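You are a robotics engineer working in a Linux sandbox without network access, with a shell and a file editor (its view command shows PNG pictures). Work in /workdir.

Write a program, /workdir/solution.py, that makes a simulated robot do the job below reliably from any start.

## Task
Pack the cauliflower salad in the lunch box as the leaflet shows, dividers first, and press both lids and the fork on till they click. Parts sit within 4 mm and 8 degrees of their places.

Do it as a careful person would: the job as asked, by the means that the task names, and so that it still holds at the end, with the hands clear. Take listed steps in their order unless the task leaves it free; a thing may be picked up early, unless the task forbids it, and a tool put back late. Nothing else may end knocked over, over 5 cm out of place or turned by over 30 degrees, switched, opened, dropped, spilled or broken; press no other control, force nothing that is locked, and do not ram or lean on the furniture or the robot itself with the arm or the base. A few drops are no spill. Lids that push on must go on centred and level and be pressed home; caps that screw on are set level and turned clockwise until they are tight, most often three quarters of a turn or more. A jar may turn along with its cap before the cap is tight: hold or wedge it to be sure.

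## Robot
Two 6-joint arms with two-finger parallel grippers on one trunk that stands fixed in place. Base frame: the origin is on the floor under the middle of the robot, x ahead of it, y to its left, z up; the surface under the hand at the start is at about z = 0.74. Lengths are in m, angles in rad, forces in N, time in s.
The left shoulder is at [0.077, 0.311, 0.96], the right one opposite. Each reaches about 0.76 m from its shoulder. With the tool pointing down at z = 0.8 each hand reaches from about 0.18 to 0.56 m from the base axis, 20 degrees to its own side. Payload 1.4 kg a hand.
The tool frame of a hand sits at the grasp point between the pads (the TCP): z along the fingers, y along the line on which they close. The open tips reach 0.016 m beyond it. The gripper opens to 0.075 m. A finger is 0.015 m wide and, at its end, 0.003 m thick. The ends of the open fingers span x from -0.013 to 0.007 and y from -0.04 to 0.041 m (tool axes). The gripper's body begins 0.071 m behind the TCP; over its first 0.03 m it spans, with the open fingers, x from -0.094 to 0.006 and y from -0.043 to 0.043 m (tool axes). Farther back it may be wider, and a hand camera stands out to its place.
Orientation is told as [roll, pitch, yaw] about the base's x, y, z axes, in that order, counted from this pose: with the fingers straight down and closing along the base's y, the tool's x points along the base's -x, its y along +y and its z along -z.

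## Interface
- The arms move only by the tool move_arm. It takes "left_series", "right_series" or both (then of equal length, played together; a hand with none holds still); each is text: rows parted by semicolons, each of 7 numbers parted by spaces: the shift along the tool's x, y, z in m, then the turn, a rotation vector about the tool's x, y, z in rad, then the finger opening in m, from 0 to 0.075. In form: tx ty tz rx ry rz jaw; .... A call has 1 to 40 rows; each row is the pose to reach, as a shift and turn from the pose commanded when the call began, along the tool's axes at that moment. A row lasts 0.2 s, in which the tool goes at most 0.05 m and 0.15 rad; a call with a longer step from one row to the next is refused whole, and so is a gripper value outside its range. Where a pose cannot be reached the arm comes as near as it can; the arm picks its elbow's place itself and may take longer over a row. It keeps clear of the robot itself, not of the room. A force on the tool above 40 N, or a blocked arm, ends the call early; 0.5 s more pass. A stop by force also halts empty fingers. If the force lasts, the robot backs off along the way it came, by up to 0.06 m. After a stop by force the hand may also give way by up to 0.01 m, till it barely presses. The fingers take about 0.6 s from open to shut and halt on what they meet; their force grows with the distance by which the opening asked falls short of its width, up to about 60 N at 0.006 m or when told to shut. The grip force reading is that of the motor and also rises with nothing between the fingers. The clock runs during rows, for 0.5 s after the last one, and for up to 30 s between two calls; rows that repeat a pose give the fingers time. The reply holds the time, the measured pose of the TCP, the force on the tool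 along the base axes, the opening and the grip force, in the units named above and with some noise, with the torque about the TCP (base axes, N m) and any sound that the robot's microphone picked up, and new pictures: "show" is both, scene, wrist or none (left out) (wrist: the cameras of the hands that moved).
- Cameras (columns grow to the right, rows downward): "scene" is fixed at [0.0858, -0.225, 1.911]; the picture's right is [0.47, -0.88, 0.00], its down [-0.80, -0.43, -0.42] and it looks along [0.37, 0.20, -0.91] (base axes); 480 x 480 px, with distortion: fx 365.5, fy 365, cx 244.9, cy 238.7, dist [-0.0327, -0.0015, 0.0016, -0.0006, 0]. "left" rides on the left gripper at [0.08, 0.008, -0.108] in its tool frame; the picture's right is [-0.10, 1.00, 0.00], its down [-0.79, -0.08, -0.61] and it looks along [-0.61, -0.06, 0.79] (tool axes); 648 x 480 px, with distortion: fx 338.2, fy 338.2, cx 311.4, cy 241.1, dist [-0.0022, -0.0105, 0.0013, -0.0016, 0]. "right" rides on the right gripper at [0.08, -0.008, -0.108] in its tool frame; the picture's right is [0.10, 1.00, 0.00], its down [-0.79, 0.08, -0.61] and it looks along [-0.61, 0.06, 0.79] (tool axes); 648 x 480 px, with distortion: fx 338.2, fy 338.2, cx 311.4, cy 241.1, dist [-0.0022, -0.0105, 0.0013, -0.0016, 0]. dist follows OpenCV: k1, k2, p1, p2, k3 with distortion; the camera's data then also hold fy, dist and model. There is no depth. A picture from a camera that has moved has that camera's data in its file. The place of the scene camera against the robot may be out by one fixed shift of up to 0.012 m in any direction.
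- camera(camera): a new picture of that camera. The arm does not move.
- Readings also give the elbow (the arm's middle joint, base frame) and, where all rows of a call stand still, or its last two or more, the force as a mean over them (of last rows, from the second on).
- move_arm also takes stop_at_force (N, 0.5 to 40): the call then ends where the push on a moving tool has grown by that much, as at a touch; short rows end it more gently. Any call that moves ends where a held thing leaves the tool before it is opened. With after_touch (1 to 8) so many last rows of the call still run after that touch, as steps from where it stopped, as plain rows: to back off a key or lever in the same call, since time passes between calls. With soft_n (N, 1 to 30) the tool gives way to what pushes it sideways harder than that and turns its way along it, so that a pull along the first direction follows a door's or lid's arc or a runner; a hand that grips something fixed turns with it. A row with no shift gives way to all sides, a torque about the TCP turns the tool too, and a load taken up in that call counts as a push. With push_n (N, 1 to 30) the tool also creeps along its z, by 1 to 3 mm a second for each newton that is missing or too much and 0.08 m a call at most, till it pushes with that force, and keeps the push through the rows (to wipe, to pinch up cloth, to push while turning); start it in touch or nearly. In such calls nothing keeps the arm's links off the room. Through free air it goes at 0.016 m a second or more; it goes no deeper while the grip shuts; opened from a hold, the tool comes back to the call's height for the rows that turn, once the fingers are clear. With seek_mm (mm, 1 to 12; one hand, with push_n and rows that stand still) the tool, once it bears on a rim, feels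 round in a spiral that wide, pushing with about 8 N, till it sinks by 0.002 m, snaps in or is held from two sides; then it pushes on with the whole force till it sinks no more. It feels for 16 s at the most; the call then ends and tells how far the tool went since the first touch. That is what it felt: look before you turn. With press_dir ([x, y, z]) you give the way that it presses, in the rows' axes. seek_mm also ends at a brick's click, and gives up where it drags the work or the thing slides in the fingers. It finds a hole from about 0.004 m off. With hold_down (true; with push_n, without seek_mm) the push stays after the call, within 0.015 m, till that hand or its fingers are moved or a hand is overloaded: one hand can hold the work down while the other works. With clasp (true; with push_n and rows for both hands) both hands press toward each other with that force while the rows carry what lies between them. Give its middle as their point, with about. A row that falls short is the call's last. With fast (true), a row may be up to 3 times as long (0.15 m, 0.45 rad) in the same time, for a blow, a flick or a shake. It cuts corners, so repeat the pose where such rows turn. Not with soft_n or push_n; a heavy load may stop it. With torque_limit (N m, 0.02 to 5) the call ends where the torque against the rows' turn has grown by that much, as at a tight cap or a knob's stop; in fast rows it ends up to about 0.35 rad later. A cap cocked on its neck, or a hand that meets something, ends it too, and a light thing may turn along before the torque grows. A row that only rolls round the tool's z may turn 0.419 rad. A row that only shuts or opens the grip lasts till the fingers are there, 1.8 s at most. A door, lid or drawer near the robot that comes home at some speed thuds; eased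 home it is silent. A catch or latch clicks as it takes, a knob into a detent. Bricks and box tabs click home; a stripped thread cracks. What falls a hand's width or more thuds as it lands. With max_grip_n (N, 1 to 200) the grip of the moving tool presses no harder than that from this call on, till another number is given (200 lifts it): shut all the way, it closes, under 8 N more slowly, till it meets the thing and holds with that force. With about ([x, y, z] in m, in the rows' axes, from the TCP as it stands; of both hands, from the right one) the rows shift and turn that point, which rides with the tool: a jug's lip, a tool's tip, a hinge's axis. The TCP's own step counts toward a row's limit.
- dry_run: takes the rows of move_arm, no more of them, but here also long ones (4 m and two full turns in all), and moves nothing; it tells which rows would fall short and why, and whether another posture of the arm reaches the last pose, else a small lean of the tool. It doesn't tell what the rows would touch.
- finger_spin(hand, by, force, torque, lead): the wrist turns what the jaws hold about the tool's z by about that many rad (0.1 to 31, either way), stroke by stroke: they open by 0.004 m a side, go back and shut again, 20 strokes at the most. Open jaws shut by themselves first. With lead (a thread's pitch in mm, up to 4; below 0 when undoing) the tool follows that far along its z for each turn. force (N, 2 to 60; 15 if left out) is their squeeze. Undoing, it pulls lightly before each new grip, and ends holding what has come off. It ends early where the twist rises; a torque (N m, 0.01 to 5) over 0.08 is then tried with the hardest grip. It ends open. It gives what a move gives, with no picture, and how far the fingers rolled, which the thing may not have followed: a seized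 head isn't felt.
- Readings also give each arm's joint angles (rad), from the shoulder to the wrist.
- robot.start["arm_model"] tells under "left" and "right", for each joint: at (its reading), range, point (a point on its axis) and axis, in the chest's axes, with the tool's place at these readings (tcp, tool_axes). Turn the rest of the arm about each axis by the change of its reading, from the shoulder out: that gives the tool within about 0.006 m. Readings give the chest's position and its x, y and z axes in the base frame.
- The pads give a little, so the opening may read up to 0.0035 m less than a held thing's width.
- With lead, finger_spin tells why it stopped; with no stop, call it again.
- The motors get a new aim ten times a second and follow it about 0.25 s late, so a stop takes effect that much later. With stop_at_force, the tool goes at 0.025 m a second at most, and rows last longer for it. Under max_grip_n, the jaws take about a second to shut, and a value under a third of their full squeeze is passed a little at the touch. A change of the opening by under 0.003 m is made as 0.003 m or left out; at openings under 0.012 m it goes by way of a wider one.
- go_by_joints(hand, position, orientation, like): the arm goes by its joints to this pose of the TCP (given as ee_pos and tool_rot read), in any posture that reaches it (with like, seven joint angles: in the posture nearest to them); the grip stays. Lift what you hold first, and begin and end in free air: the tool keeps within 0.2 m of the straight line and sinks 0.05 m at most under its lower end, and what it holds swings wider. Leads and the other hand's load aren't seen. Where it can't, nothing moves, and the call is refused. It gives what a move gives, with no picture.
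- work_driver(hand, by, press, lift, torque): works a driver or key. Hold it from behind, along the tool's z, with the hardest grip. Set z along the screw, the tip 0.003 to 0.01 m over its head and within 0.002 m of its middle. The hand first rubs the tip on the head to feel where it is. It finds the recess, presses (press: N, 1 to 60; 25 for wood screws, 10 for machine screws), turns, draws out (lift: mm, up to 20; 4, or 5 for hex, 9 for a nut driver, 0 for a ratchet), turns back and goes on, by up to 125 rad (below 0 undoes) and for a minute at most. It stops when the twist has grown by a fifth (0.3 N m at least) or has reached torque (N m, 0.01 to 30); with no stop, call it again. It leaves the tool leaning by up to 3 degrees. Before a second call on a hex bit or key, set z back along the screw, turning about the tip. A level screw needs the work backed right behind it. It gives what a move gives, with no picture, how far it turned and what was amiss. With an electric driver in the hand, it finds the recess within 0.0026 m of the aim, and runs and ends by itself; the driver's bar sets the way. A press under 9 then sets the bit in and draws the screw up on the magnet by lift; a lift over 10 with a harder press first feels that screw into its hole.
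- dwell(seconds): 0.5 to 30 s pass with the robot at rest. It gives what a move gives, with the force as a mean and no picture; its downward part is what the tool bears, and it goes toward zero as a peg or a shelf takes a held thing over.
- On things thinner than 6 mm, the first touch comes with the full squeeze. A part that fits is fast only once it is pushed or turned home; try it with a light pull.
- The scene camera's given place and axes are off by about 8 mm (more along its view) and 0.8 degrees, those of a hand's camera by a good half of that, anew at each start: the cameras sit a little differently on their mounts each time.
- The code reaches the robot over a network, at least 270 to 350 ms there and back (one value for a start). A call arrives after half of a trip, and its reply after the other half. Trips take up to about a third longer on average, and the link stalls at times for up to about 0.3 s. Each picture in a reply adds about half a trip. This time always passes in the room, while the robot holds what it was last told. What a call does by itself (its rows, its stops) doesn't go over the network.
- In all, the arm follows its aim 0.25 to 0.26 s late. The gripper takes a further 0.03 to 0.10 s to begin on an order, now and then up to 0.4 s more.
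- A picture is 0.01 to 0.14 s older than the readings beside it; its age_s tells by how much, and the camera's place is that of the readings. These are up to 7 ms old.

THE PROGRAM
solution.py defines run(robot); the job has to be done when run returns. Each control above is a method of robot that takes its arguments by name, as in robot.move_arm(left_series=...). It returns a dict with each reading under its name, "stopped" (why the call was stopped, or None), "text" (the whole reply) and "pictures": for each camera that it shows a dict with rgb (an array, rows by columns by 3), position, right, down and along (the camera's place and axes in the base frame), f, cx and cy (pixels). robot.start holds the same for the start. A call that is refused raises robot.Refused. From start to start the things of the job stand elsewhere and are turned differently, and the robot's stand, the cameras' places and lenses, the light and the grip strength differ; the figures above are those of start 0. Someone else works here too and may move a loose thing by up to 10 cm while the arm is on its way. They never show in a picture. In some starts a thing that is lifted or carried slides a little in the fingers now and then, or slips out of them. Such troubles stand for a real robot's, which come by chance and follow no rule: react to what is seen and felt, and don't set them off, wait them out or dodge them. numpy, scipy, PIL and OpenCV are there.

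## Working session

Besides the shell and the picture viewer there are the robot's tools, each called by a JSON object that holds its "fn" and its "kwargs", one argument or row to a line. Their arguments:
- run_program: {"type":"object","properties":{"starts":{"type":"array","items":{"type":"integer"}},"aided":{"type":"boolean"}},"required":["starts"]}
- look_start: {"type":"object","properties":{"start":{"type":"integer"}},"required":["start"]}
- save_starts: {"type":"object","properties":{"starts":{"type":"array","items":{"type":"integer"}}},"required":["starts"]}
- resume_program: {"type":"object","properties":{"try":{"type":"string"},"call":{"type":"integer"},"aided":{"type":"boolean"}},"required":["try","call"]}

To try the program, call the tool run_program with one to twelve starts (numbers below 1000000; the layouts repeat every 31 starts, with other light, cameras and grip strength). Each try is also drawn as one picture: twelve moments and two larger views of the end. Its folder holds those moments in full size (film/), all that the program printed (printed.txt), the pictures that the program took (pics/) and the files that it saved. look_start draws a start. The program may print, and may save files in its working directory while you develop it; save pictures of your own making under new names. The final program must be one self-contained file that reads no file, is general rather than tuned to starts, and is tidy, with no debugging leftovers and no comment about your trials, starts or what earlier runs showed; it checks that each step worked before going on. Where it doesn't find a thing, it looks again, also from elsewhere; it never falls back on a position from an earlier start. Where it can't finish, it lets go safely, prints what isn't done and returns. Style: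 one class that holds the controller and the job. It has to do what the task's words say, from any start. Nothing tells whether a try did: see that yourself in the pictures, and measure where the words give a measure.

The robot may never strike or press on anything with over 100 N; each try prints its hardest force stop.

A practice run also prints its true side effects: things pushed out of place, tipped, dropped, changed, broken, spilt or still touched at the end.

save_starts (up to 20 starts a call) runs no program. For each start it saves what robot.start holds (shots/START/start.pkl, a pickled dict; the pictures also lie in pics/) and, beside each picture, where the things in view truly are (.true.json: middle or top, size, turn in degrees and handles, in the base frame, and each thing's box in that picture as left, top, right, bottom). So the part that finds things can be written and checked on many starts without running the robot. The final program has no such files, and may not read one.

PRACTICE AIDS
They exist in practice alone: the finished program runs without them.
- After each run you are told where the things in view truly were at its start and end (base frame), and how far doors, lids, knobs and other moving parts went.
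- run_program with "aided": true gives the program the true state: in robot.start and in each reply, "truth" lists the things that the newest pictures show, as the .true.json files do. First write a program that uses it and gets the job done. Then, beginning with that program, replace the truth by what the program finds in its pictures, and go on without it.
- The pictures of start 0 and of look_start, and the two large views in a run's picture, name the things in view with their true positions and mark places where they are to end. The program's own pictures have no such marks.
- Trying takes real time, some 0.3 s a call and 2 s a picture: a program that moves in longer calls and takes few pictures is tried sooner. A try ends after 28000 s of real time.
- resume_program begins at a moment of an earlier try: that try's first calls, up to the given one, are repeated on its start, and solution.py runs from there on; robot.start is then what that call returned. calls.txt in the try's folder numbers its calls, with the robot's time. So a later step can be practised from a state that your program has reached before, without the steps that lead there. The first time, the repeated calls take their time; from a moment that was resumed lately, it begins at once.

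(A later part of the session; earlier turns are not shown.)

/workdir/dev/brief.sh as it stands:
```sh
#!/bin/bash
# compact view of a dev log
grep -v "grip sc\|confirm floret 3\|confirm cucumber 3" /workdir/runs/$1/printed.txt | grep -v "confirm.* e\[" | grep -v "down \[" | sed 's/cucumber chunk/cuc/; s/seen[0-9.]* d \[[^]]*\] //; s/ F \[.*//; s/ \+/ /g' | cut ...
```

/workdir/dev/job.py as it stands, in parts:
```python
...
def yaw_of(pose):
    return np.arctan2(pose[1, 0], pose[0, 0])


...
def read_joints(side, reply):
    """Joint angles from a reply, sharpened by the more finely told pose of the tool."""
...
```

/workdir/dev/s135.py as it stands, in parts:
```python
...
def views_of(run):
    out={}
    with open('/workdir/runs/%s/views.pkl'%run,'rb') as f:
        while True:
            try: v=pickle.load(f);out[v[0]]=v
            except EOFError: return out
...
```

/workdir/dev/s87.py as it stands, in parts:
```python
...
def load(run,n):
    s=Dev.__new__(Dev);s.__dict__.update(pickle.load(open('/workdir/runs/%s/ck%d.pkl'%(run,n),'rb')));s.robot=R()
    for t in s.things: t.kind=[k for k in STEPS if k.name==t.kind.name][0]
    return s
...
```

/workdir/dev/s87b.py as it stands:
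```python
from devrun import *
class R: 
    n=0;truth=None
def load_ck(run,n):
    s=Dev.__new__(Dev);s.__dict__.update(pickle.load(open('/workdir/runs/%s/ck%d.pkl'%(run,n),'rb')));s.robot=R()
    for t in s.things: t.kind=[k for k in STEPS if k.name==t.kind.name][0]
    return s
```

View /workdir/dev/a.png

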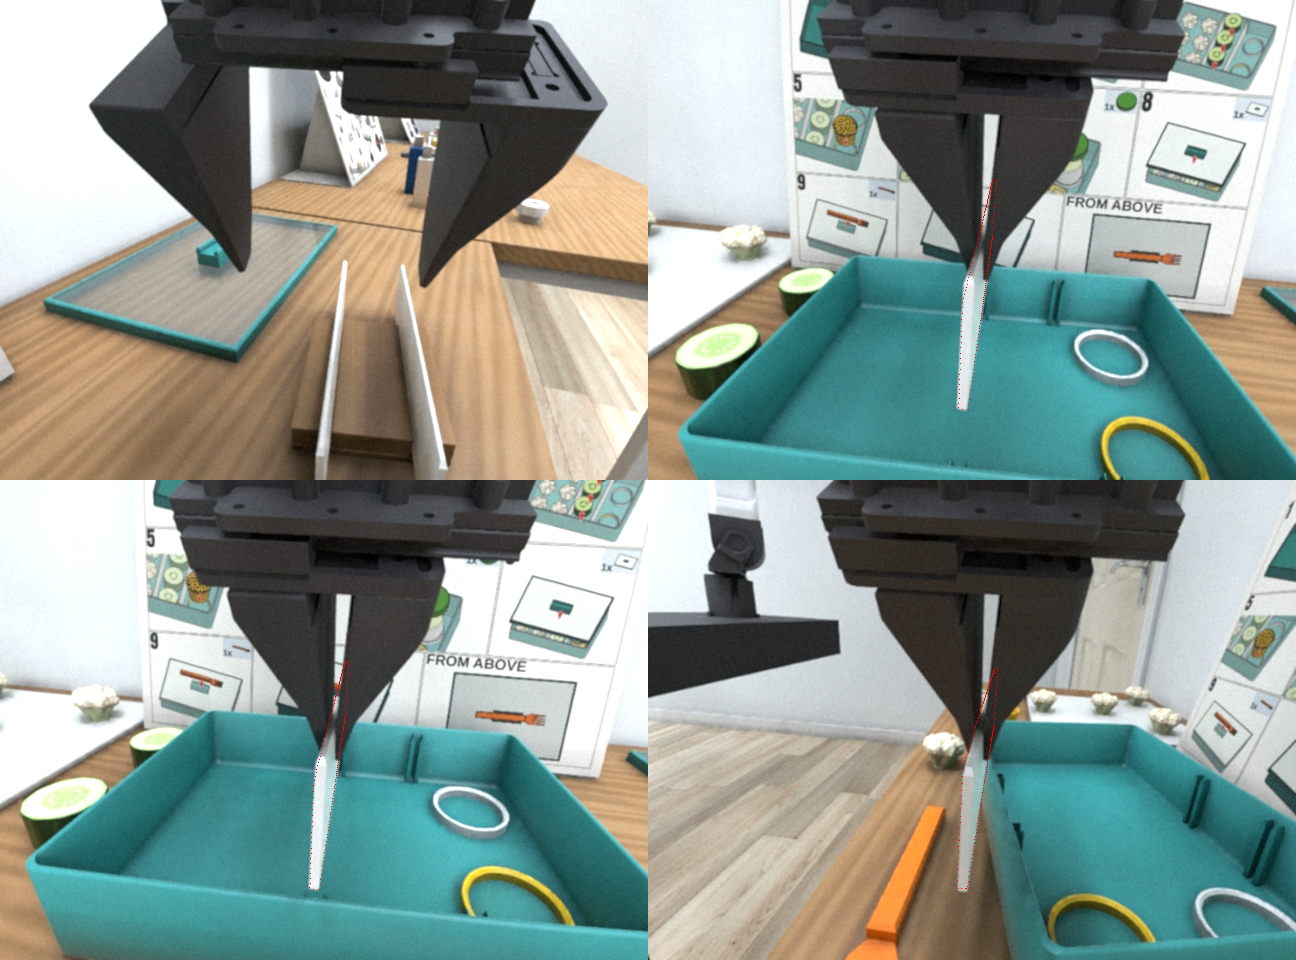

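```bash
cd /workdir/dev && cat > s136.py <<'EOF'
from s135 import *
run='049_start171';L=load('/workdir/runs/'+run);V=views_of(run);s=load_ck(run,75)
last=None
for n in list(range(100,200)):
    name,kw,r=L[n]
    b=[(np.round(t['centre'][:2],3).tolist(),t.get('turned',t.get('yaw'))) for t in r.get('truth') or [] if t['name']=='lunch box']
    if name=='move_arm':
        q=read_joints('right',r);room=np.minimum(q+FRICTION_LAG[0]-JOINT_LOW,JOINT_HIGH-q-FRICTION_LAG[1])
        if b!=last or room.min()<0.03: print(n,b,q.round(2),room.argmin(),room.min().round(3),r['right_ft_force'])
        last=b
    elif n in V and n>175: print('   view',n,V[n][4][:2,3].round(3),dg(yaw_of(V[n][4])))
print(JOINT_LOW,JOINT_HIGH,FRICTION_LAG)
EOF
OMP_NUM_THREADS=1 python s136.py | head -90; grep -h "grip sc.* w 2\.[0-9] .* t[0-9]*/[0-9]*" ../runs/0[345]*/printed.txt -c | head -0; for f in ../runs/0[2345]*/printed.txt; do echo -n "$(basename $(dirname $f)):$(grep -h 'grip sc.* w [12]\.[0-9] ' $f | sed -n 's/.* t[0-9]*\/\([0-9]*\)$/\1/p' | sort -n | tail -1) "; done
```

```text
100 [([0.59, -0.032], -87.0)] [ 0.55  1.08 -0.76  0.8  -0.27  0.41] 2 0.255 [-0.7, 0.3, -1.9]
104 [([0.592, -0.031], -87.0)] [ 0.55  1.07 -0.74  0.78 -0.27  0.4 ] 2 0.273 [6.2, 3.2, -0.9]
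105 [([0.593, -0.03], -87.0)] [ 0.55  1.07 -0.74  0.77 -0.27  0.4 ] 2 0.273 [6.2, 4.1, -0.1]
108 [([0.595, -0.03], -87.0)] [ 0.55  1.07 -0.72  0.75 -0.27  0.4 ] 2 0.292 [6.8, 5.1, 1.0]
110 [([0.596, -0.029], -86.0)] [ 0.56  1.07 -0.7   0.73 -0.27  0.4 ] 2 0.307 [0.2, 0.9, 5.3]
114 [([0.597, -0.029], -86.0)] [ 0.55  1.12 -0.83  0.83 -0.27  0.39] 2 0.182 [-11.5, -7.9, -0.2]
115 [([0.598, -0.028], -86.0)] [ 0.55  1.12 -0.82  0.82 -0.27  0.39] 2 0.19 [-4.6, -3.1, 1.8]
116 [([0.599, -0.028], -86.0)] [ 0.55  1.12 -0.83  0.81 -0.27  0.39] 2 0.185 [-6.9, -5.3, -0.2]
118 [([0.601, -0.028], -86.0)] [ 0.56  1.11 -0.82  0.8  -0.28  0.39] 2 0.192 [-3.4, -2.1, 2.0]
119 [([0.601, -0.027], -86.0)] [ 0.56  1.11 -0.82  0.8  -0.28  0.39] 2 0.193 [-3.4, -2.5, 0.7]
121 [([0.603, -0.027], -87.0)] [ 0.56  1.12 -0.83  0.8  -0.28  0.39] 2 0.184 [-7.9, -4.9, 0.4]
122 [([0.604, -0.027], -87.0)] [ 0.56  1.12 -0.83  0.79 -0.28  0.39] 2 0.184 [-8.3, -5.0, 0.2]
124 [([0.605, -0.027], -87.0)] [ 0.56  1.12 -0.8   0.76 -0.29  0.39] 2 0.215 [6.3, 5.0, 8.2]
125 [([0.607, -0.026], -87.0)] [ 0.56  1.12 -0.79  0.74 -0.29  0.38] 2 0.22 [2.7, 2.7, 7.8]
130 [([0.608, -0.026], -87.0)] [ 0.55  1.18 -0.93  0.83 -0.3   0.38] 2 0.082 [-10.9, -7.1, -0.6]
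131 [([0.608, -0.027], -87.0)] [ 0.55  1.18 -0.94  0.84 -0.3   0.4 ] 2 0.075 [-10.3, -6.5, -1.6]
134 [([0.608, -0.026], -87.0)] [ 0.55  1.17 -0.89  0.8  -0.29  0.39] 2 0.121 [0.8, 2.0, 2.8]
135 [([0.609, -0.025], -87.0)] [ 0.55  1.18 -0.88  0.78 -0.29  0.39] 2 0.129 [-0.2, 0.9, 3.0]
136 [([0.61, -0.025], -87.0)] [ 0.55  1.18 -0.89  0.78 -0.29  0.39] 2 0.124 [-5.9, -2.5, 2.7]
137 [([0.613, -0.023], -87.0)] [ 0.55  1.17 -0.85  0.74 -0.29  0.39] 2 0.157 [1.2, 2.1, 4.7]
138 [([0.614, -0.023], -87.0)] [ 0.55  1.17 -0.85  0.73 -0.29  0.39] 2 0.161 [-0.8, 0.0, 4.3]
139 [([0.609, -0.026], -86.0)] [ 0.55  1.2  -0.91  0.8  -0.29  0.39] 2 0.097 [-8.3, -4.8, -2.2]
141 [([0.61, -0.023], -86.0)] [ 0.55  1.29 -1.12  0.93 -0.28  0.39] 2 -0.112 [3.7, 3.8, 0.4]
142 [([0.61, -0.023], -86.0)] [ 0.55  1.28 -1.12  0.94 -0.27  0.39] 2 -0.111 [4.7, 4.0, -2.8]
143 [([0.61, -0.023], -86.0)] [ 0.55  1.25 -1.07  0.93 -0.27  0.39] 2 -0.058 [-1.4, -0.5, -2.3]
144 [([0.61, -0.023], -86.0)] [ 0.55  1.28 -1.16  0.97 -0.27  0.39] 2 -0.146 [4.4, 3.4, -1.1]
147 [([0.611, -0.022], -86.0)] [ 0.56  1.22 -1.01  0.87 -0.29  0.38] 2 -0.003 [-0.7, -2.0, -1.7]
148 [([0.611, -0.022], -86.0)] [ 0.56  1.23 -1.03  0.88 -0.29  0.38] 2 -0.017 [-2.9, -2.0, -1.8]
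149 [([0.611, -0.022], -86.0)] [ 0.56  1.22 -1.02  0.87 -0.29  0.38] 2 -0.01 [-2.3, -1.7, -1.1]
150 [([0.611, -0.021], -86.0)] [ 0.56  1.22 -1.03  0.87 -0.29  0.38] 2 -0.017 [-0.3, -1.0, -1.1]
152 [([0.612, -0.02], -86.0)] [ 0.56  1.19 -0.96  0.82 -0.28  0.38] 2 0.049 [7.7, 5.1, -0.2]
153 [([0.612, -0.019], -85.0)] [ 0.56  1.2  -0.97  0.83 -0.28  0.38] 2 0.037 [1.8, 1.7, -0.3]
158 [([0.612, -0.019], -85.0)] [ 0.56  1.2  -0.98  0.83 -0.28  0.37] 2 0.03 [1.5, 0.3, -1.4]
160 [([0.614, -0.017], -85.0)] [ 0.56  1.18 -0.92  0.78 -0.28  0.37] 2 0.093 [4.7, 2.8, 1.0]
162 [([0.614, -0.016], -85.0)] [ 0.56  1.19 -0.9   0.76 -0.27  0.37] 2 0.108 [0.3, 1.0, 2.8]
165 [([0.614, -0.015], -85.0)] [ 0.56  1.19 -0.88  0.73 -0.27  0.37] 2 0.135 [-0.2, 0.5, 3.0]
166 [([0.615, -0.015], -85.0)] [ 0.56  1.19 -0.87  0.72 -0.28  0.37] 2 0.141 [-2.0, -0.9, 6.4]
168 [([0.61, -0.017], -85.0)] [ 0.56  1.21 -0.93  0.78 -0.27  0.37] 2 0.08 [-6.0, -4.7, -1.5]
170 [([0.612, -0.015], -85.0)] [ 0.56  1.28 -1.07  0.86 -0.27  0.37] 2 -0.061 [-7.4, -5.2, 0.6]
171 [([0.614, -0.014], -85.0)] [ 0.56  1.27 -1.05  0.84 -0.27  0.37] 2 -0.039 [-7.1, -4.9, 1.2]
172 [([0.614, -0.014], -85.0)] [ 0.56  1.27 -1.04  0.83 -0.27  0.37] 2 -0.027 [-5.9, -4.5, 2.0]
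173 [([0.615, -0.012], -86.0)] [ 0.56  1.23 -0.96  0.78 -0.27  0.37] 2 0.049 [-1.6, 0.9, 6.5]
174 [([0.615, -0.012], -86.0)] [ 0.56  1.25 -0.99  0.8  -0.27  0.37] 2 0.019 [-6.5, -3.5, 4.2]
175 [([0.614, -0.013], -85.0)] [ 0.56  1.28 -1.07  0.84 -0.27  0.37] 2 -0.057 [-4.7, -3.1, -2.6]
   view 176 [ 0.612 -0.013] 5.1
   view 177 [ 0.618 -0.008] 5.1
   view 178 [ 0.618 -0.008] 5.1
179 [([0.614, -0.013], -85.0)] [ 0.57  1.27 -1.04  0.83 -0.29  0.37] 2 -0.032 [-5.1, -4.8, -0.9]
180 [([0.614, -0.013], -85.0)] [ 0.57  1.29 -1.08  0.85 -0.28  0.37] 2 -0.068 [-8.5, -5.7, 0.8]
181 [([0.615, -0.011], -85.0)] [ 0.57  1.26 -1.02  0.81 -0.28  0.37] 2 -0.005 [-9.5, -5.2, 5.9]
182 [([0.615, -0.011], -86.0)] [ 0.57  1.27 -1.03  0.82 -0.28  0.37] 2 -0.022 [-11.4, -6.5, 6.1]
   view 183 [ 0.618 -0.008] 5.1
184 [([0.567, -0.009], -79.0)] [ 0.45  0.86 -0.39  0.85  0.53 -1.07] 2 0.624 [-6.0, -1.5, 0.2]
   view 185 [ 0.617 -0.007] 4.6
   view 196 [ 0.617 -0.007] 4.6
197 [([0.567, -0.008], -79.0)] [ 0.47  0.88 -0.39  0.83  0.52 -1.06] 2 0.618 [1.2, 0.3, 3.3]
[-2.58  -1.535 -1.03  -1.535 -1.535 -2.059] [2.58  2.059 1.48  1.535 1.535 2.059] [[-0.009 -0.035 -0.019 -0.021 -0.018 -0.015]
 [ 0.009  0.025  0.013  0.021  0.018  0.015]]
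020_start40: 021_start40: 022_start40: 023_start40: 024_start31:1 024_start32:8 024_start33:1 024_start34:14 025_start33:1 025_start34:1 025_start35:0 025_start36:1 026_start34: 027_start37:1 028_start37: 029_start37: 030_start38:1 031_start38:2 032_start38: 033_start39:1 033_start40:2 033_start41:1 033_start42:2 034_start33:6 034_start40:4 034_start41:1 034_start42:1 035_start42:3 035_start64:1 035_start67:2 035_start69:1 036_start64: 037_start64: 038_start100:2 038_start62:1 038_start63:1 038_start65:3 038_start66:1 038_start68:4 039_start12:1 039_start13:1 039_start14:1 039_start15:0 039_start16:2 039_start17:1 040_start15: 041_start15: 042_start14: 043_start14: 044_start65: 045_start109: 045_start95: 046_start109:2 046_start126:1 046_start129:2 046_start131:1 046_start138:0 046_start140:1 047_start129: 047_start131: 048_start129: 048_start131: 049_start155:1 049_start158:1 049_start160:2 049_start162:6 049_start165:1 049_start167:1 049_start169:1 049_start171:9 
```

```bash
cd /workdir/dev && grep -A45 "DONE dressing pot$" ../runs/049_start158/printed.txt | cut -c1-200; cat src/e_find.py
```

```text
605 DONE dressing pot
605 PICK dressing pot lid [0.321 0.282] left cost2.7 [0.3  0.06]
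608   confirm dressing 1 sc1.00 seen1.00 d [0.0, 0.9, 0.3] e[2.2, 0.6, -1.8] t0/0
618   down [0.7, -0.1, 0.8] [-0.2, -0.2, 0.2] att [30.0, 0.0, 0.0] F [0.0, 1.0, 3.0]
622   grip sc0.95 seen0.76 w 51.5 d [-0.2, -0.2, -0.1] [0.0, -0.5, -0.0] e[0.6, -0.1, -0.9] t0/0
626   down [-1.1, -0.0, -0.7] [0.5, 0.2, -0.3] att [-0.0, -1.0, 0.0] F [-0.0, 1.0, 3.0]
629   confirm dressing 1 sc1.00 seen1.00 d [-1.2, 0.2, -0.6] e[0.7, -0.8, -0.6] t0/0
629 PICK dressing pot lid [0.298 0.06 ] right cost0.4 direct
632   confirm dressing 1 sc1.00 seen1.00 d [0.3, 2.5, 1.1] e[1.0, 1.6, 0.5] t0/0
641   down [-1.3, -1.4, -0.5] [-0.3, -0.0, 0.1] att [-0.0, 0.0, 0.0] F [-0.0, -1.0, 2.0]
   ! 644 move_arm ['stopped in row 29 (right hand): the held thing left the tool; the commanded pose is now the measured one']
646   PUT FAILED
646 STUDY dressing pot lid [ 0.468 -0.19 ]
652   admit [('dressi', 0.3)] []
652   admit [('dressi', 0.31), ('dressi', 0.29), ('dressi', 0.2)] []
652 SURVEY
672   admit [('lunch ', 1.0), ('lunch ', 0.27), ('lunch ', 0.24), ('lunch ', 0.25), ('lunch ', 0.19), ('lunch ', 0.21), ('fork', 0.9), ('fork', 0.42), ('fork', 0.27), ('fork', 0.19), ('fork', 0.25)] [
672   admit [('dressi', 0.44), ('dressi', 0.48), ('dressi', 0.42)] [('dressing pot lid', 'e[-10.0, 2.0, 8.6] t8/90')]
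672   missing [] unsure ['dressing pot lid']
672   studied [0.11] est[-1.8, 1.5, 17.8] t0 TRUE[-40.1, 6.4, -8.0] t90
672 STUDY dressing pot lid [ 0.421 -0.178]
678   admit [('dressi', 0.23)] []
678   admit [('dressi', 0.4), ('dressi', 0.44), ('dressi', 0.38), ('dressi', 0.17)] []
678 SURVEY
698   admit [('dressi', 0.29), ('lunch ', 1.0), ('lunch ', 0.18), ('lunch ', 0.19), ('lunch ', 0.26), ('lunch ', 0.23), ('lunch ', 0.2), ('fork', 0.88), ('fork', 0.41), ('fork', 0.34), ('fork', 0.23)]
698   admit [('dressi', 0.4), ('dressi', 0.53), ('dressi', 0.45)] [('dressing pot lid', 'e[-10.6, 1.4, 8.8] t7/90')]
698   missing [] unsure ['dressing pot lid']
698   studied [0.12] est[-50.8, 7.5, -1.5] t8 TRUE[-39.6, 6.4, -8.0] t90
698 NO PLAN dressing pot lid [ 0.42  -0.179  0.773] 7.6
698 STUDY dressing pot lid [ 0.42  -0.179]
704   admit [('dressi', 0.29)] []
704   admit [('dressi', 0.26), ('dressi', 0.25), ('dressi', 0.23)] []
704 SURVEY
724   admit [('lunch ', 1.0), ('lunch ', 0.25), ('lunch ', 0.17), ('lunch ', 0.24), ('lunch ', 0.24), ('lunch ', 0.24), ('fork', 0.89), ('fork', 0.42), ('fork', 0.31), ('fork', 0.23), ('fork', 0.23)] 
724   admit [('dressi', 0.25), ('dressi', 0.3), ('dressi', 0.27)] []
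744   admit [('lunch ', 0.97), ('lunch ', 0.27), ('lunch ', 0.23), ('lunch ', 0.16), ('fork', 0.65), ('fork', 0.27), ('fork', 0.29), ('fork', 0.2), ('fork', 0.2)] [('lunch box lid', 'e[0.9, -0.9, -2.9
744   admit [('dressi', 0.24), ('dressi', 0.16)] []
764   admit [('dressi', 0.5), ('lunch ', 0.86), ('lunch ', 0.26), ('lunch ', 0.16), ('lunch ', 0.18), ('lunch ', 0.2), ('fork', 0.93), ('fork', 0.36), ('fork', 0.35), ('fork', 0.16), ('fork', 0.26)] [
764   missing [] unsure ['dressing pot lid']
764   studied [0.07, 0.0, 0.21, 0.25, 0.25, 0.26, 0.26, 0.0, 0.0, 0.0, 0.0, 0.0] est[-51.5, 8.7, 0.4] t7 TRUE[-39.6, 6.4, -8.0] t90
764 STUDY dressing pot lid [ 0.439 -0.188]
770   admit [('dressi', 0.31)] []
770   admit [('dressi', 0.22), ('dressi', 0.25), ('dressi', 0.16)] []
770 SURVEY
790   admit [('lunch ', 1.0), ('lunch ', 0.21), ('lunch ', 0.2), ('lunch ', 0.23), ('lunch ', 0.26), ('lunch ', 0.21), ('fork', 0.89), ('fork', 0.4), ('fork', 0.25), ('fork', 0.18), ('fork', 0.16), ('
790   admit [('dressi', 0.25), ('dressi', 0.29), ('dressi', 0.27)] []

    # ------------------------------------------------------------------------------ finding the things

    def find_board(self, views):
        """Finds the cutting board, and by it the table's edges, the leaflet and the wall."""
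        x, y = self.box[:2, 3]
        for guess in patches(views, BOARD_FACE, (x - 0.02, y + 0.24), (x + 0.15, y + 0.45), 2):
            found = fit(views, guess, [BOARD_TOP], [0.02, 0.02, 0.002, 0.003, 0.003, 0.02], (40, 25, 12, 6, 4))
            if found.share > 0.5:
                self.board = level(*found.pose[:2, 3], TABLE, yaw_of(found.pose))
                self.room = ROBOT_BODY + carried(self.board, [BOARD, LEAFLET, WALL])
                return True
        return False

    def ground(self, points):
        """The height of what is under points, and their distance from the step at the board's edge."""
        step = distance(points * (1, 1, 0), solid(shift(z=-1 - TABLE) @ self.board, (*2 * BOARD.half[:2], 2)))
        return TABLE + np.where(step < 0, 2 * BOARD.half[2], BOX_FLOOR * self.in_box(points)), np.abs(step)

    def in_box(self, points, margin=0.0):
        return (np.abs((points - self.box[:3, 3]) @ self.box[:3, :2]) < np.array(BOX_SIZE[:2]) / 2 + margin).all(-1)

    def covered(self):
        """Whether the lid lies loose on the box and hides it."""
        return any(not lid.fast and self.in_box(lid.pose[:3, 3], 0.05) and not any(lid is arm.held for arm in self.arms)
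                   for lid in self.of_kind(BOX_LID))

    @staticmethod
    def match(kind, guess, views, spread, widths, screens, spots=None):
        """Fits a thing to the views and scores the fit by its outline and by the colours of so many
        spots, or leniently by the first."""
        found = fit(views[:4], guess, kind.parts, spread, widths, screens)
        if kind is POT_LID:
            sides = sorted(found.pose @ rolled(kind.height, 0, np.pi), key=tilt_of)
            found.pose = sides[1] if hollow(views[:4], sides[0]) else sides[0]
        fills = [filling(views, found.pose, area, screens, not spots) for area in kind.inside[:spots or 1]]
        found.fills = fills
        found.score = found.share * float(ramp(found.seen, 0.1, 0.3)) * np.prod(fills)
        found.sure = found.score > 0.5 and min(fills) > 0.85 and tilt_of(found.pose) < 0.06
        return found

    def examine(self, kind, guess, views, screens, lift=0.0):
        """Fits a thing near a rough pose, in each of the ways in which it may lie there, on the ground or
        on something that lifts it."""
        middle = apply(guess, UP[None] * kind.height / 2)[0]
        views = sorted([view for view in views if in_view(view, middle + UP * kind.height / 2)],
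                       key=lambda view: length(view.pose[:3, 3] - middle))
        floor, step = self.ground(middle)
        upright = level(*middle[:2], guess[2, 3] if lift else floor + (0.005 if kind is DIVIDER else 0), yaw_of(guess))
        firm, loose = (0.002, 0.003, 1.0), (0.005, 0.15, 0.94)      # spread in height and tilt, and credit
        tries = [(upright @ level(0, 0, 0, turn), *(loose if lift else firm))
                 for turn in ((0, np.pi) if kind is FORK else (0,))]
        if tilt_of(guess) > 0.06 or guess[2, 3] > upright[2, 3] + 0.004:
            tries.append((guess, *loose))
        at_edge = len(kind.turns) > 2 and step < 0.03
        if at_edge:
            outward = np.round(np.arctan2(*(middle - self.board[:3, 3])[1::-1]) / (np.pi / 2)) * np.pi / 2
            tries += [(level(*middle[:2], 2 * (TABLE + BOARD.half[2]) - floor), *firm),
                      (level(*middle[:2], TABLE + 0.006, outward) @ frame(about(1, 0.25)), 0.005, 0.2, 0.94)]
        spots = 1 if kind is CUCUMBER and self.in_box(middle) else len(kind.inside)     # its skin is too dark there
        finds = []

        def attempt(pose, rise, tilt, credit):
            spread = [0.01, 0.01, rise, tilt, tilt, max(1e-3 if len(kind.turns) > 2 else 0.1, tilt * (tilt > 0.1))]
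            widths = (40, 25, 16, 10, 7, 6) if kind is BOX_LID and credit < 1 else (16, 10, 7, 6)
            found = self.match(kind, pose, views, spread, widths, screens, spots)
            support = self.ground(apply(found.pose, ring(0.008, 0)))[0].max()
            found.score *= 0.6 if at_edge and credit == 1 and abs(found.pose[2, 3] - support) > 0.005 else credit
            finds.append(found)
            return found.score > 0.88

        if not any(attempt(*each) for each in tries):
            best = max(finds, key=lambda found: found.score).pose @ shift(z=kind.height / 2)
            for fall in kind.falls:
                pose = level(*best[:3, 3], yaw_of(best)) @ shift(z=-kind.height / 2) @ fall
                if attempt(pose, 0.003 + lift / 10, 0.15, 0.9) or max(found.score for found in finds) < 0.1:
                    break
        self.last_finds = finds
        return max(finds, key=lambda found: found.score)

    def detect(self, views, middle, extent, least):
        """Adds the missing things that the views show around a point. By the box they may lie on top of something."""
        low = np.maximum(middle[:2] - extent, self.board[:2, 3] + TABLE_LOW)
        high = np.minimum(middle[:2] + extent, self.board[:2, 3] + TABLE_HIGH)
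        self.admit(self.candidates(views, low, high, 0.0), least)
        low, high = np.maximum(low, self.box[:2, 3] - (0.13, 0.17)), np.minimum(high, self.box[:2, 3] + (0.13, 0.17))
        finds = [found for lift in (0.016, 0.032, 0.048, 0.064) for found in self.candidates(views, low, high, lift)]
        self.admit(finds, max(least, 0.45))

    def candidates(self, views, low, high, lift):
        """Fits of the missing kinds of things within these bounds. Those that have misled before count less."""
        screens, finds = self.screens(), []
        for kind in filter(self.missing, STEPS) if (high - low > 0.01).all() else ():
            for guess in patches(views, kind.face, low, high, len(kind.places) + 5, lift):
                if distance(guess[:3, 3] + 0.02 * UP, carried(self.board, [LEAFLET])[0]) > 0.01:
                    found = self.examine(kind, guess, views, screens, lift)
                    found.kind = kind
                    found.score *= 0.6 ** sum(other is kind and length(place - found.pose[:3, 3]) < 0.03
                                              for other, place in self.refuted)
                    finds.append(found)
        self.all_finds = finds
        return finds

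    def admit(self, finds, least):
        """Takes the best of the fits for things, unless they lie within something else."""
        for found in sorted(finds, key=lambda found: (found.kind is not BOX_LID, -found.score)):
            kind, foot = found.kind, found.pose[:3, 3]
            thing = Record(kind=kind, pose=found.pose, sure=found.sure, place=None, fast=False, doubted=False, tries=0)
            clash = (any(length(middle_of(thing) - middle_of(other)) < 0.025 for other in self.things)
                     or kind is DIVIDER and nearest(foot[None], self.solids(None, "bodies"), 0.01)[0] < 0
                     or kind is BOX_LID and self.in_box(foot, 0.06) and foot[2] < TABLE + 0.015)
            if found.score > least and not clash and self.missing(kind):
                self.things.append(thing)

    def of_kind(self, kind):
        return [thing for thing in self.things if thing.kind is kind]

    def missing(self, kind):
        return len(kind.places) - len(self.of_kind(kind))

    def survey(self):
        """Looks over the whole table, from other sides too as long as something is missing."""
        for turn, lean, ahead in ((0, 0.1, 0), (0.6, 0.25, 0.04), (-0.6, 0.0, -0.03)):
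            views = []
            for arm, targets in ((self.left, ((-0.12, 0.1), (0.1, 0.2), (0.1, 0.44), (-0.1, 0.48), (-0.1, 0.27))),
                                 (self.right, ((0.06, -0.35), (-0.11, -0.3), (-0.13, -0.05), (0.02, -0.03)))):
                for x, y in targets:
                    views.append(self.look_at(arm, self.box[:3, 3] + (x + ahead, y, 0), 0.28, lean, turn))
            views = [view for view in views if view]
            if self.board is not None or self.find_board(views):
                self.things = [thing for thing in self.things if thing.place is not None]
                self.detect(views, self.box[:3, 3], 1.0, 0.3)
                if not any(self.missing(kind) for kind in STEPS):
                    return
        if self.board is None:
            raise RuntimeError("the cutting board was not found")

    def follow_box(self, view):
        """Takes the box to be where this view shows it, with all that is in it. Tells whether it is shown."""
        if self.covered():
            return False
        guess = level(*self.box[:2, 3], TABLE, yaw_of(self.box))
        lid = next((thing for thing in self.of_kind(BOX_LID) if thing.fast), None)
        if view.arm.held and view.arm.held.kind is BOX_LID:
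            view = cleared(view)
        slots = [FILLED_SLOTS[thing.place] for thing in self.of_kind(DIVIDER) if thing.fast]
        found = fit([view], guess, SHUT_BOX if lid else [BOX_SHELL] + BOX_RINGS + slots,
                    [0.002, 0.002, 0.0008, 0.003, 0.003, 0.01], (14, 8, 4, 3), self.solids(lid, "screens"))
        self.last_box = found
        if found.share < 0.4 or found.visible < 24:
            return False
        self.move_box(found.pose)
        return True

    def move_box(self, pose):
        for thing in self.things:
            if self.in_box(middle_of(thing)) and not any(thing is arm.held for arm in self.arms):
                thing.pose = pose @ inverse(self.box) @ thing.pose
        self.box = pose

    def recover_box(self, arm):
        """Finds the box anew from farther off."""
        for turn, lean in ((0, 0.1), (0.5, 0.3), (-0.5, 0.0)):
            view = self.look_at(arm, self.box[:3, 3], 0.3, lean, turn)
            found = view and not self.follow_box(view) and self.find_box(view)
            if found:
                self.move_box(level(*found.pose[:2, 3], TABLE, yaw_of(found.pose)))
            if view and self.follow_box(view):
                return
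        raise RuntimeError("the lunch box was lost from sight")

    def confirm(self, thing, views, tilt=0.003):
        """Corrects the pose of a thing by views that should show it. Tells whether they do."""
        tilt = max(tilt, 0.05 * (tilt_of(thing.pose) > 0.06))
        spread = [0.006, 0.006, 0.0015 + 0.01 * tilt, tilt, tilt, 1e-3 if len(thing.kind.turns) > 2 else 0.05]
        found = self.match(thing.kind, thing.pose, views, spread, (20, 12, 6, 4), self.screens(thing))
        self.last_confirm = found
        if found.score > 0.25:
            thing.pose = found.pose
        return found.score > 0.25

    def look_around(self, point):
        """Close views of a place from three sides. In the box they are steep, and lined up on the box."""
        arm = min(self.arms, key=lambda arm: length(point - SHOULDER[arm.side]))
        boxed, views = self.in_box(point) and not self.covered(), []
        for turn, lean in ((-0.7, 0.1), (0.0, -0.1), (0.7, 0.1)) if boxed else ((-0.9, 0.6), (0.0, 0.1), (0.9, 0.6)):
            view = self.look_at(arm, point, 0.21, lean, turn)
            if view and (not boxed or self.follow_box(view)):
                view.box = self.box
                views.append(view)
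        for view in views:
            view.pose = self.box @ inverse(view.box) @ view.pose
        if boxed and not views:
            self.recover_box(arm)
        return views

    def study(self, thing):
        """Looks closely at a thing that was not seen well. If it is not plainly there, a better fit is
        sought around it, and if it is gone, over the whole table."""
        middle = middle_of(thing)
        views = self.look_around(middle)
        found = self.examine(thing.kind, thing.pose, views, self.screens(thing))
        self.things = [other for other in self.things if other is not thing]
        if found.score < 0.3 and thing.doubted:
            self.refuted.append((thing.kind, thing.pose[:3, 3]))
        if found.score < 0.7:
            self.detect(views, middle, 0.11, max(0.5, found.score + 0.1))
        if self.missing(thing.kind) and found.score > 0.3:
            thing.pose, thing.sure = found.pose, True
            self.things.append(thing)
            return
        if self.missing(thing.kind):
            self.survey()
        for other in self.of_kind(thing.kind):
            away = length(middle_of(other) - middle)
            if away < 0.06 and other.place is None:
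                other.tries = max(other.tries, thing.tries)
            if away < 0.01:
                other.sure = other.doubted = True
```

```bash
cd /workdir/dev && grep -v admit ../runs/049_start162/printed.txt | sed -n '1,/DONE divider/p' | cut -c1-130 | head -70; ./brief.sh 049_start162 | sed -n '/DONE divider/,$p' | grep -v "let go\|admit" | cut -c1-100
```

```text
52 SURVEY
91   missing [] unsure []
91 PICK divider [ 0.462 -0.223] right cost2.1 direct
93   confirm divider 1 sc1.00 seen1.00 d [-4.4, -2.6, -0.1] e[2.2, -1.4, 0.6] t0/0
102   down [0.2, -0.3, 1.1] [1.2, -0.7, -0.1] att [78.0, 30.0, 0.0] F [1.0, 0.0, 3.0]
106   grip sc0.82 seen0.27 w 2.0 d [0.6, 0.0, 0.1] [0.0, -0.3, -0.0] e[2.4, 2.2, 0.6] t0/0
113   grip sc0.57 seen0.27 w 2.0 d [0.1, 0.0, -0.0] [0.0, -0.0, -0.0] e[3.1, 1.8, 2.8] t0/1
118   grip sc0.82 seen0.27 w 2.0 d [-0.2, -0.0, -0.1] [0.0, 0.0, -0.0] e[2.4, 1.0, 2.4] t0/1
123   grip sc0.53 seen0.26 w 2.0 d [-0.1, 0.0, -0.0] [-0.0, 0.0, -0.0] e[2.5, 0.5, 3.0] t1/2
134   down [0.9, -0.2, 21.2] [0.1, -0.1, -0.1] att [0.0, 31.0, -0.0] F [-5.0, -6.0, -1.0]
136   grip sc0.81 seen0.27 w 2.0 d [0.2, -0.0, 0.1] [-0.0, -0.1, 0.0] e[1.9, 0.9, 2.3] t0/1
140   grip sc0.83 seen0.27 w 2.0 d [0.0, -0.0, -0.1] [0.0, 0.0, 0.0] e[3.0, 1.0, 0.6] t0/0
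142   down [2.2, 2.2, 53.6] [0.5, -0.6, -0.1] att [0.0, 31.0, -0.0] F [-7.0, -9.0, -1.0]
143   grip sc0.83 seen0.27 w 2.0 d [0.0, 0.0, -0.1] [0.0, -0.0, 0.0] e[2.2, 1.3, -0.4] t0/1
148   grip sc0.83 seen0.27 w 2.0 d [0.0, -0.0, -0.0] [0.0, 0.0, 0.0] e[1.9, 0.2, -1.0] t1/1
151   grip sc0.81 seen0.27 w 2.0 d [-0.1, 0.0, -0.0] [-0.0, -0.0, -0.0] e[2.9, 0.3, 2.3] t0/1
160   down [9.8, 8.2, 26.3] [1.7, -3.0, -0.2] att [0.0, 31.0, -0.0] F [5.0, 6.0, 5.0]
162   grip sc0.83 seen0.27 w 2.0 d [-0.1, -0.0, -0.0] [-0.0, -0.1, -0.0] e[2.0, -0.2, -0.2] t3/6
162   down [-3.5, -1.8, 61.3] [1.8, -3.4, 2.1] att [-2.0, 31.0, 0.0] F [-2.0, -2.0, -3.0]
164   grip sc0.83 seen0.27 w 2.0 d [-0.1, 0.0, -0.0] [-0.0, -0.1, -0.0] e[2.5, 0.1, 3.1] t3/5
164   down [-2.5, -1.7, 49.7] [1.7, -3.2, 2.5] att [-3.0, 31.0, -0.0] F [8.0, 9.0, 0.0]
166   grip sc0.83 seen0.27 w 2.0 d [0.0, -0.0, -0.1] [0.0, -0.1, -0.0] e[2.0, 0.3, 0.2] t4/6
166   down [-5.8, -0.7, 63.0] [1.9, -3.5, 2.4] att [-3.0, 31.0, 0.0] F [-2.0, -3.0, -4.0]
168   grip sc0.78 seen0.26 w 2.0 d [-0.5, 0.0, -0.2] [0.0, 0.1, -0.0] e[2.9, -0.4, 1.9] t3/5
168   down [-4.4, 0.9, 46.6] [1.6, -3.1, 2.5] att [-3.0, 31.0, 0.0] F [8.0, 9.0, 0.0]
170   grip sc0.83 seen0.27 w 2.0 d [0.4, -0.0, 0.1] [0.0, -0.2, -0.0] e[1.6, 0.1, -1.0] t4/6
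170   down [-3.0, -2.9, 68.0] [2.3, -3.9, 2.5] att [-3.0, 31.0, 0.0] F [-3.0, -4.0, -3.0]
172   grip sc0.56 seen0.26 w 2.0 d [-0.8, 0.0, -0.3] [0.0, 0.3, 0.0] e[3.3, -0.3, 4.1] t3/5
172   down [-0.4, -2.0, 41.3] [1.6, -2.9, 2.4] att [-2.0, 31.0, 0.0] F [8.0, 9.0, -0.0]
174   grip sc0.83 seen0.27 w 2.0 d [0.8, -0.0, 0.2] [0.0, -0.3, -0.0] e[1.7, 0.4, 0.2] t3/5
174   down [-8.4, -1.9, 55.8] [1.6, -3.2, 2.4] att [-2.0, 31.0, 0.0] F [-1.0, -2.0, -3.0]
175   PUT FAILED
175   PUT FAILED
175   PUT FAILED
175   PUT FAILED
175   PUT FAILED
177   grip sc0.81 seen0.27 w 2.0 d [-0.1, 0.1, -0.1] [-0.0, -0.1, -0.0] e[2.1, -2.5, 1.2] t0/2
185   down [0.7, -0.7, 0.5] [0.1, 0.6, 0.1] att [90.0, 30.0, 0.0] F [1.0, 1.0, 5.0]
187 STUDY divider [ 0.437 -0.02 ]
193   studied [0.96] e[-0.4, -0.7, 1.4] t0/0
193 PICK divider [ 0.418 -0.212] right cost3.6 direct
195   confirm divider 1 sc0.78 seen0.87 d [-3.0, -0.8, -0.3] e[2.2, 2.5, -0.1] t0/0
204   down [-2.2, 0.0, -0.8] [-1.0, 1.2, 0.1] att [78.0, 45.0, -0.0] F [-1.0, -0.0, 3.0]
208   grip sc0.77 seen0.39 w 2.0 d [1.0, 0.1, -0.2] [0.0, -0.5, -0.0] e[2.5, 1.5, -1.4] t1/1
215   grip sc0.88 seen0.39 w 2.0 d [-0.1, -0.0, -0.2] [0.0, -0.1, -0.0] e[3.1, 1.1, -2.6] t1/2
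219   grip sc0.96 seen0.39 w 2.0 d [0.0, 0.0, 0.2] [-0.0, 0.0, 0.0] e[3.6, 1.7, -2.0] t0/1
225   down [5.6, 5.2, 37.3] [1.0, -1.6, 0.4] att [-2.0, 43.0, -0.0] F [5.0, 5.0, 4.0]
227   grip sc0.88 seen0.39 w 2.0 d [0.1, 0.0, -0.1] [-0.0, -0.1, -0.0] e[3.2, 1.6, -2.9] t2/3
232   grip sc0.91 seen0.38 w 2.0 d [-0.1, -0.0, -0.2] [0.0, 0.0, 0.0] e[4.9, 3.4, -1.9] t1/1
237   grip sc0.49 seen0.39 w 2.0 d [-0.4, 0.0, -0.1] [-0.0, 0.1, -0.0] e[4.7, 1.9, 0.7] t2/3
247   down [8.0, 6.8, 40.7] [2.1, -1.9, 0.1] att [-3.0, 43.0, -0.0] F [-8.0, -8.0, 1.0]
249   grip sc0.90 seen0.38 w 2.0 d [0.2, -0.0, -0.2] [0.0, -0.2, -0.0] e[4.3, 0.8, -2.2] t2/3
254   grip sc0.92 seen0.38 w 2.0 d [-0.3, -0.1, -0.5] [0.1, 0.3, 0.0] e[4.4, 0.6, 2.5] t0/0
259   grip sc0.95 seen0.39 w 2.0 d [0.5, 0.1, 0.2] [-0.1, -0.4, -0.0] e[3.6, 0.4, 0.9] t0/0
265   down [4.8, 5.5, 40.6] [0.8, -1.8, -0.3] att [-4.0, 43.0, -0.0] F [-5.0, -6.0, 1.0]
267   grip sc0.88 seen0.38 w 2.0 d [-0.1, -0.0, -0.2] [0.0, 0.0, -0.0] e[3.2, 0.5, -2.0] t1/2
   ! 271 move_arm ['stopped in row 5 (right hand): the arm was blocked; the commanded pose is now the measured one']
274   grip sc0.84 seen0.37 w 2.0 d [-1.4, -0.2, -1.1] [0.1, 0.9, -0.0] e[4.0, -0.5, 0.2] t2/2
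277   grip sc0.97 seen0.38 w 2.0 d [1.5, 0.1, 0.2] [-0.1, -0.7, -0.0] e[3.3, -0.4, 2.1] t0/0
287   down [9.5, 5.9, 37.7] [1.4, -3.0, -0.6] att [-5.0, 43.0, -0.0] F [-2.0, -1.0, 2.0]
289   grip sc0.87 seen0.38 w 2.0 d [-0.1, 0.0, 0.1] [-0.0, -0.2, -0.0] e[3.8, -0.5, 2.2] t3/4
294   grip sc0.94 seen0.37 w 2.0 d [0.1, -0.0, -0.1] [-0.0, -0.0, 0.0] e[1.6, 0.0, -1.8] t1/1
299   grip sc0.95 seen0.38 w 2.0 d [-0.1, -0.0, 0.1] [0.0, 0.2, 0.0] e[2.4, -0.5, -0.1] t0/1
   ! 308 move_arm ['stopped in row 5 (right hand): the arm was blocked; the commanded pose is now the measured one']
310   down [2.3, 1.2, 40.8] [1.0, 0.1, 0.2] att [-5.0, 43.0, -0.0] F [-1.0, -1.0, 0.0]
312   grip sc0.96 seen0.38 w 2.0 d [0.3, 0.0, 0.1] [-0.0, -0.1, 0.0] e[2.1, -0.7, -0.9] t0/1
315   grip sc0.96 seen0.38 w 2.0 d [-0.1, -0.0, -0.1] [0.0, 0.1, 0.0] e[1.9, 0.3, -0.6] t0/0
319   down [9.5, 7.0, 42.7] [1.9, -2.7, -0.3] att [-5.0, 43.0, -0.0] F [7.0, 8.0, 3.0]
321   grip sc0.80 seen0.37 w 2.0 d [-0.2, 0.1, 0.1] [-0.0, -0.1, -0.0] e[2.7, 0.6, -1.0] t3/4
326   grip sc0.97 seen0.38 w 2.0 d [-0.1, 0.0, -0.1] [-0.0, -0.0, -0.0] e[3.3, -0.3, 1.0] t0/1
484 DONE divider
484 PICK floret [0.48 0.232] left cost3.7 direct
512 confirm floret 1 sc0.90 est[-1.0, -2.2, 0.0] t0 TRUE[-0.2, -2.9, 0.3] t0
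512 PICK floret [0.704 0.392] left cost6.3 direct
550 confirm floret 1 sc0.79 est[-4.1, 1.1, -0.3] t0 TRUE[-5.0, 1.2, 0.3] t0
550 INSPECT 1
556 PICK floret [0.609 0.102] left cost3.0 direct
558 confirm floret 1 sc0.94 est[-5.7, 2.2, -0.3] t0 TRUE[-5.5, 1.7, 0.3] t0
583 confirm floret 1 sc0.96 est[-1.0, 1.1, -0.0] t0 TRUE[-0.4, 1.0, 0.3] t0
583 PICK floret [0.522 0.485] left cost3.6 direct
613 confirm floret 1 sc0.99 est[3.0, 0.0, 0.1] t0 TRUE[4.9, 0.9, 0.3] t0
613 INSPECT 1
619 PICK floret [0.519 0.158] left cost7.1 direct
621 confirm floret 1 sc0.98 est[3.9, 0.2, -0.0] t0 TRUE[4.9, 0.9, 0.3] t0
647 confirm floret 1 sc0.95 est[1.2, -0.3, 0.1] t0 TRUE[2.9, 0.7, 0.3] t0
647 PICK floret [0.674 0.486] left cost6.1 [ 0.38 -0.02]
672 PICK floret [ 0.377 -0.019] left cost3.1 direct
697 confirm floret 1 sc0.97 est[-0.7, 0.7, -0.1] t0 TRUE[0.1, 0.3, 0.3] t0
697 PICK floret [0.441 0.57 ] left cost1.5 direct
730 confirm floret 1 sc0.92 est[-0.4, 0.0, -0.0] t0 TRUE[0.1, -1.0, 0.3] t0
730 PICK floret [0.591 0.583] left cost2.5 direct
765 confirm floret 1 sc0.85 est[-1.0, -1.7, 0.3] t0 TRUE[-0.4, -3.2, 0.3] t0
765 INSPECT 6
771 PICK floret [0.562 0.101] left cost2.1 direct
773 confirm floret 1 sc0.99 est[-0.9, -4.1, 0.4] t0 TRUE[-0.4, -3.2, 0.3] t0
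807 confirm floret 1 sc0.95 est[1.6, -0.0, 0.0] t0 TRUE[2.4, -0.0, 0.3] t0
807 INSPECT 6
813 DONE floret
813 PICK cuc [0.592 0.256] left cost5.0 direct
842 confirm cucumber 1 sc0.84 est[-0.8, -0.6, 0.6] t0 TRUE[-0.7, -1.6, -0.0] t0
842 PICK cuc [0.498 0.42 ] left cost4.4 direct
870 confirm cucumber 1 sc0.87 est[2.3, 0.4, 0.5] t0 TRUE[2.0, 0.1, -0.0] t0
870 PICK cuc [0.461 0.504] left cost3.5 direct
899 confirm cucumber 1 sc0.80 est[0.5, 0.1, 0.7] t0 TRUE[0.2, 0.2, -0.0] t0
899 INSPECT 3
905 DONE cuc
905 PICK corn cup [0.402 0.232] right cost2.3 direct
 ! 920 move_arm ['stopped in row 14 (right hand): the arm was blocked; the commanded pose is now the
939 confirm corn cup 1 sc0.88 est[-0.1, 1.5, -0.3] t0 TRUE[0.4, 0.4, -0.3] t0
939 DONE corn cup
939 PICK dressing pot [0.422 0.396] left cost3.6 [0.44 0.06]
960 PICK dressing pot [0.436 0.061] right cost2.1 direct
1009 confirm dressing 1 sc0.79 est[-0.5, 0.6, -0.3] t0 TRUE[-1.5, 1.3, -0.3] t0
1009 DONE dressing pot
1009 PICK dressing pot lid [0.362 0.513] left cost4.9 [ 0.4 -0.12]
1032 STUDY dressing pot lid [ 0.397 -0.12 ]
1040 studied [1.0] e[1.9, -1.6, 0.2] t0/0
1040 PICK dressing pot lid [ 0.397 -0.12 ] right cost2.7 direct
1068 PRESS dressing pot lid
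1071 confirm dressing 1 sc0.85 est[0.8, 0.8, 0.5] t0 TRUE[-0.5, 0.3, 1.0] t0
 ! 1082 move_arm ['heard: snap']
1084 pressed 22 True
1084 DONE dressing pot lid
1084 INSPECT 6
1091 DONE floret
1091 INSPECT 3
1097 DONE cuc
1097 PICK lunch box lid [ 0.653 -0.275] right cost3.6 direct
1126 PRESS lunch box lid
1130 covered
1130 confirm lunch bo 1 sc0.94 est[-1.3, -0.0, 0.1] t0 TRUE[-0.1, 1.0, 2.5] t0
 ! 1139 move_arm ['heard: snap']
1141 pressed 16 True
1141 DONE lunch box lid
1141 PICK fork [0.399 0.084] left cost0.7 direct
1143 confirm fork 1 sc0.93 
1167 INSPECT 1
1174 confirm fork 3 sc0.76 est[0.2, -0.1, 1.1] t0
1174 PRESS fork
1177 confirm fork 1 sc0.83 est[-0.1, -0.1, 1.3] t0
 ! 1187 move_arm ['heard: snap']
1189 pressed 7 True
1189 DONE fork
The lunch box is packed and shut, with the fork on it.
1190 END 2228 90
```

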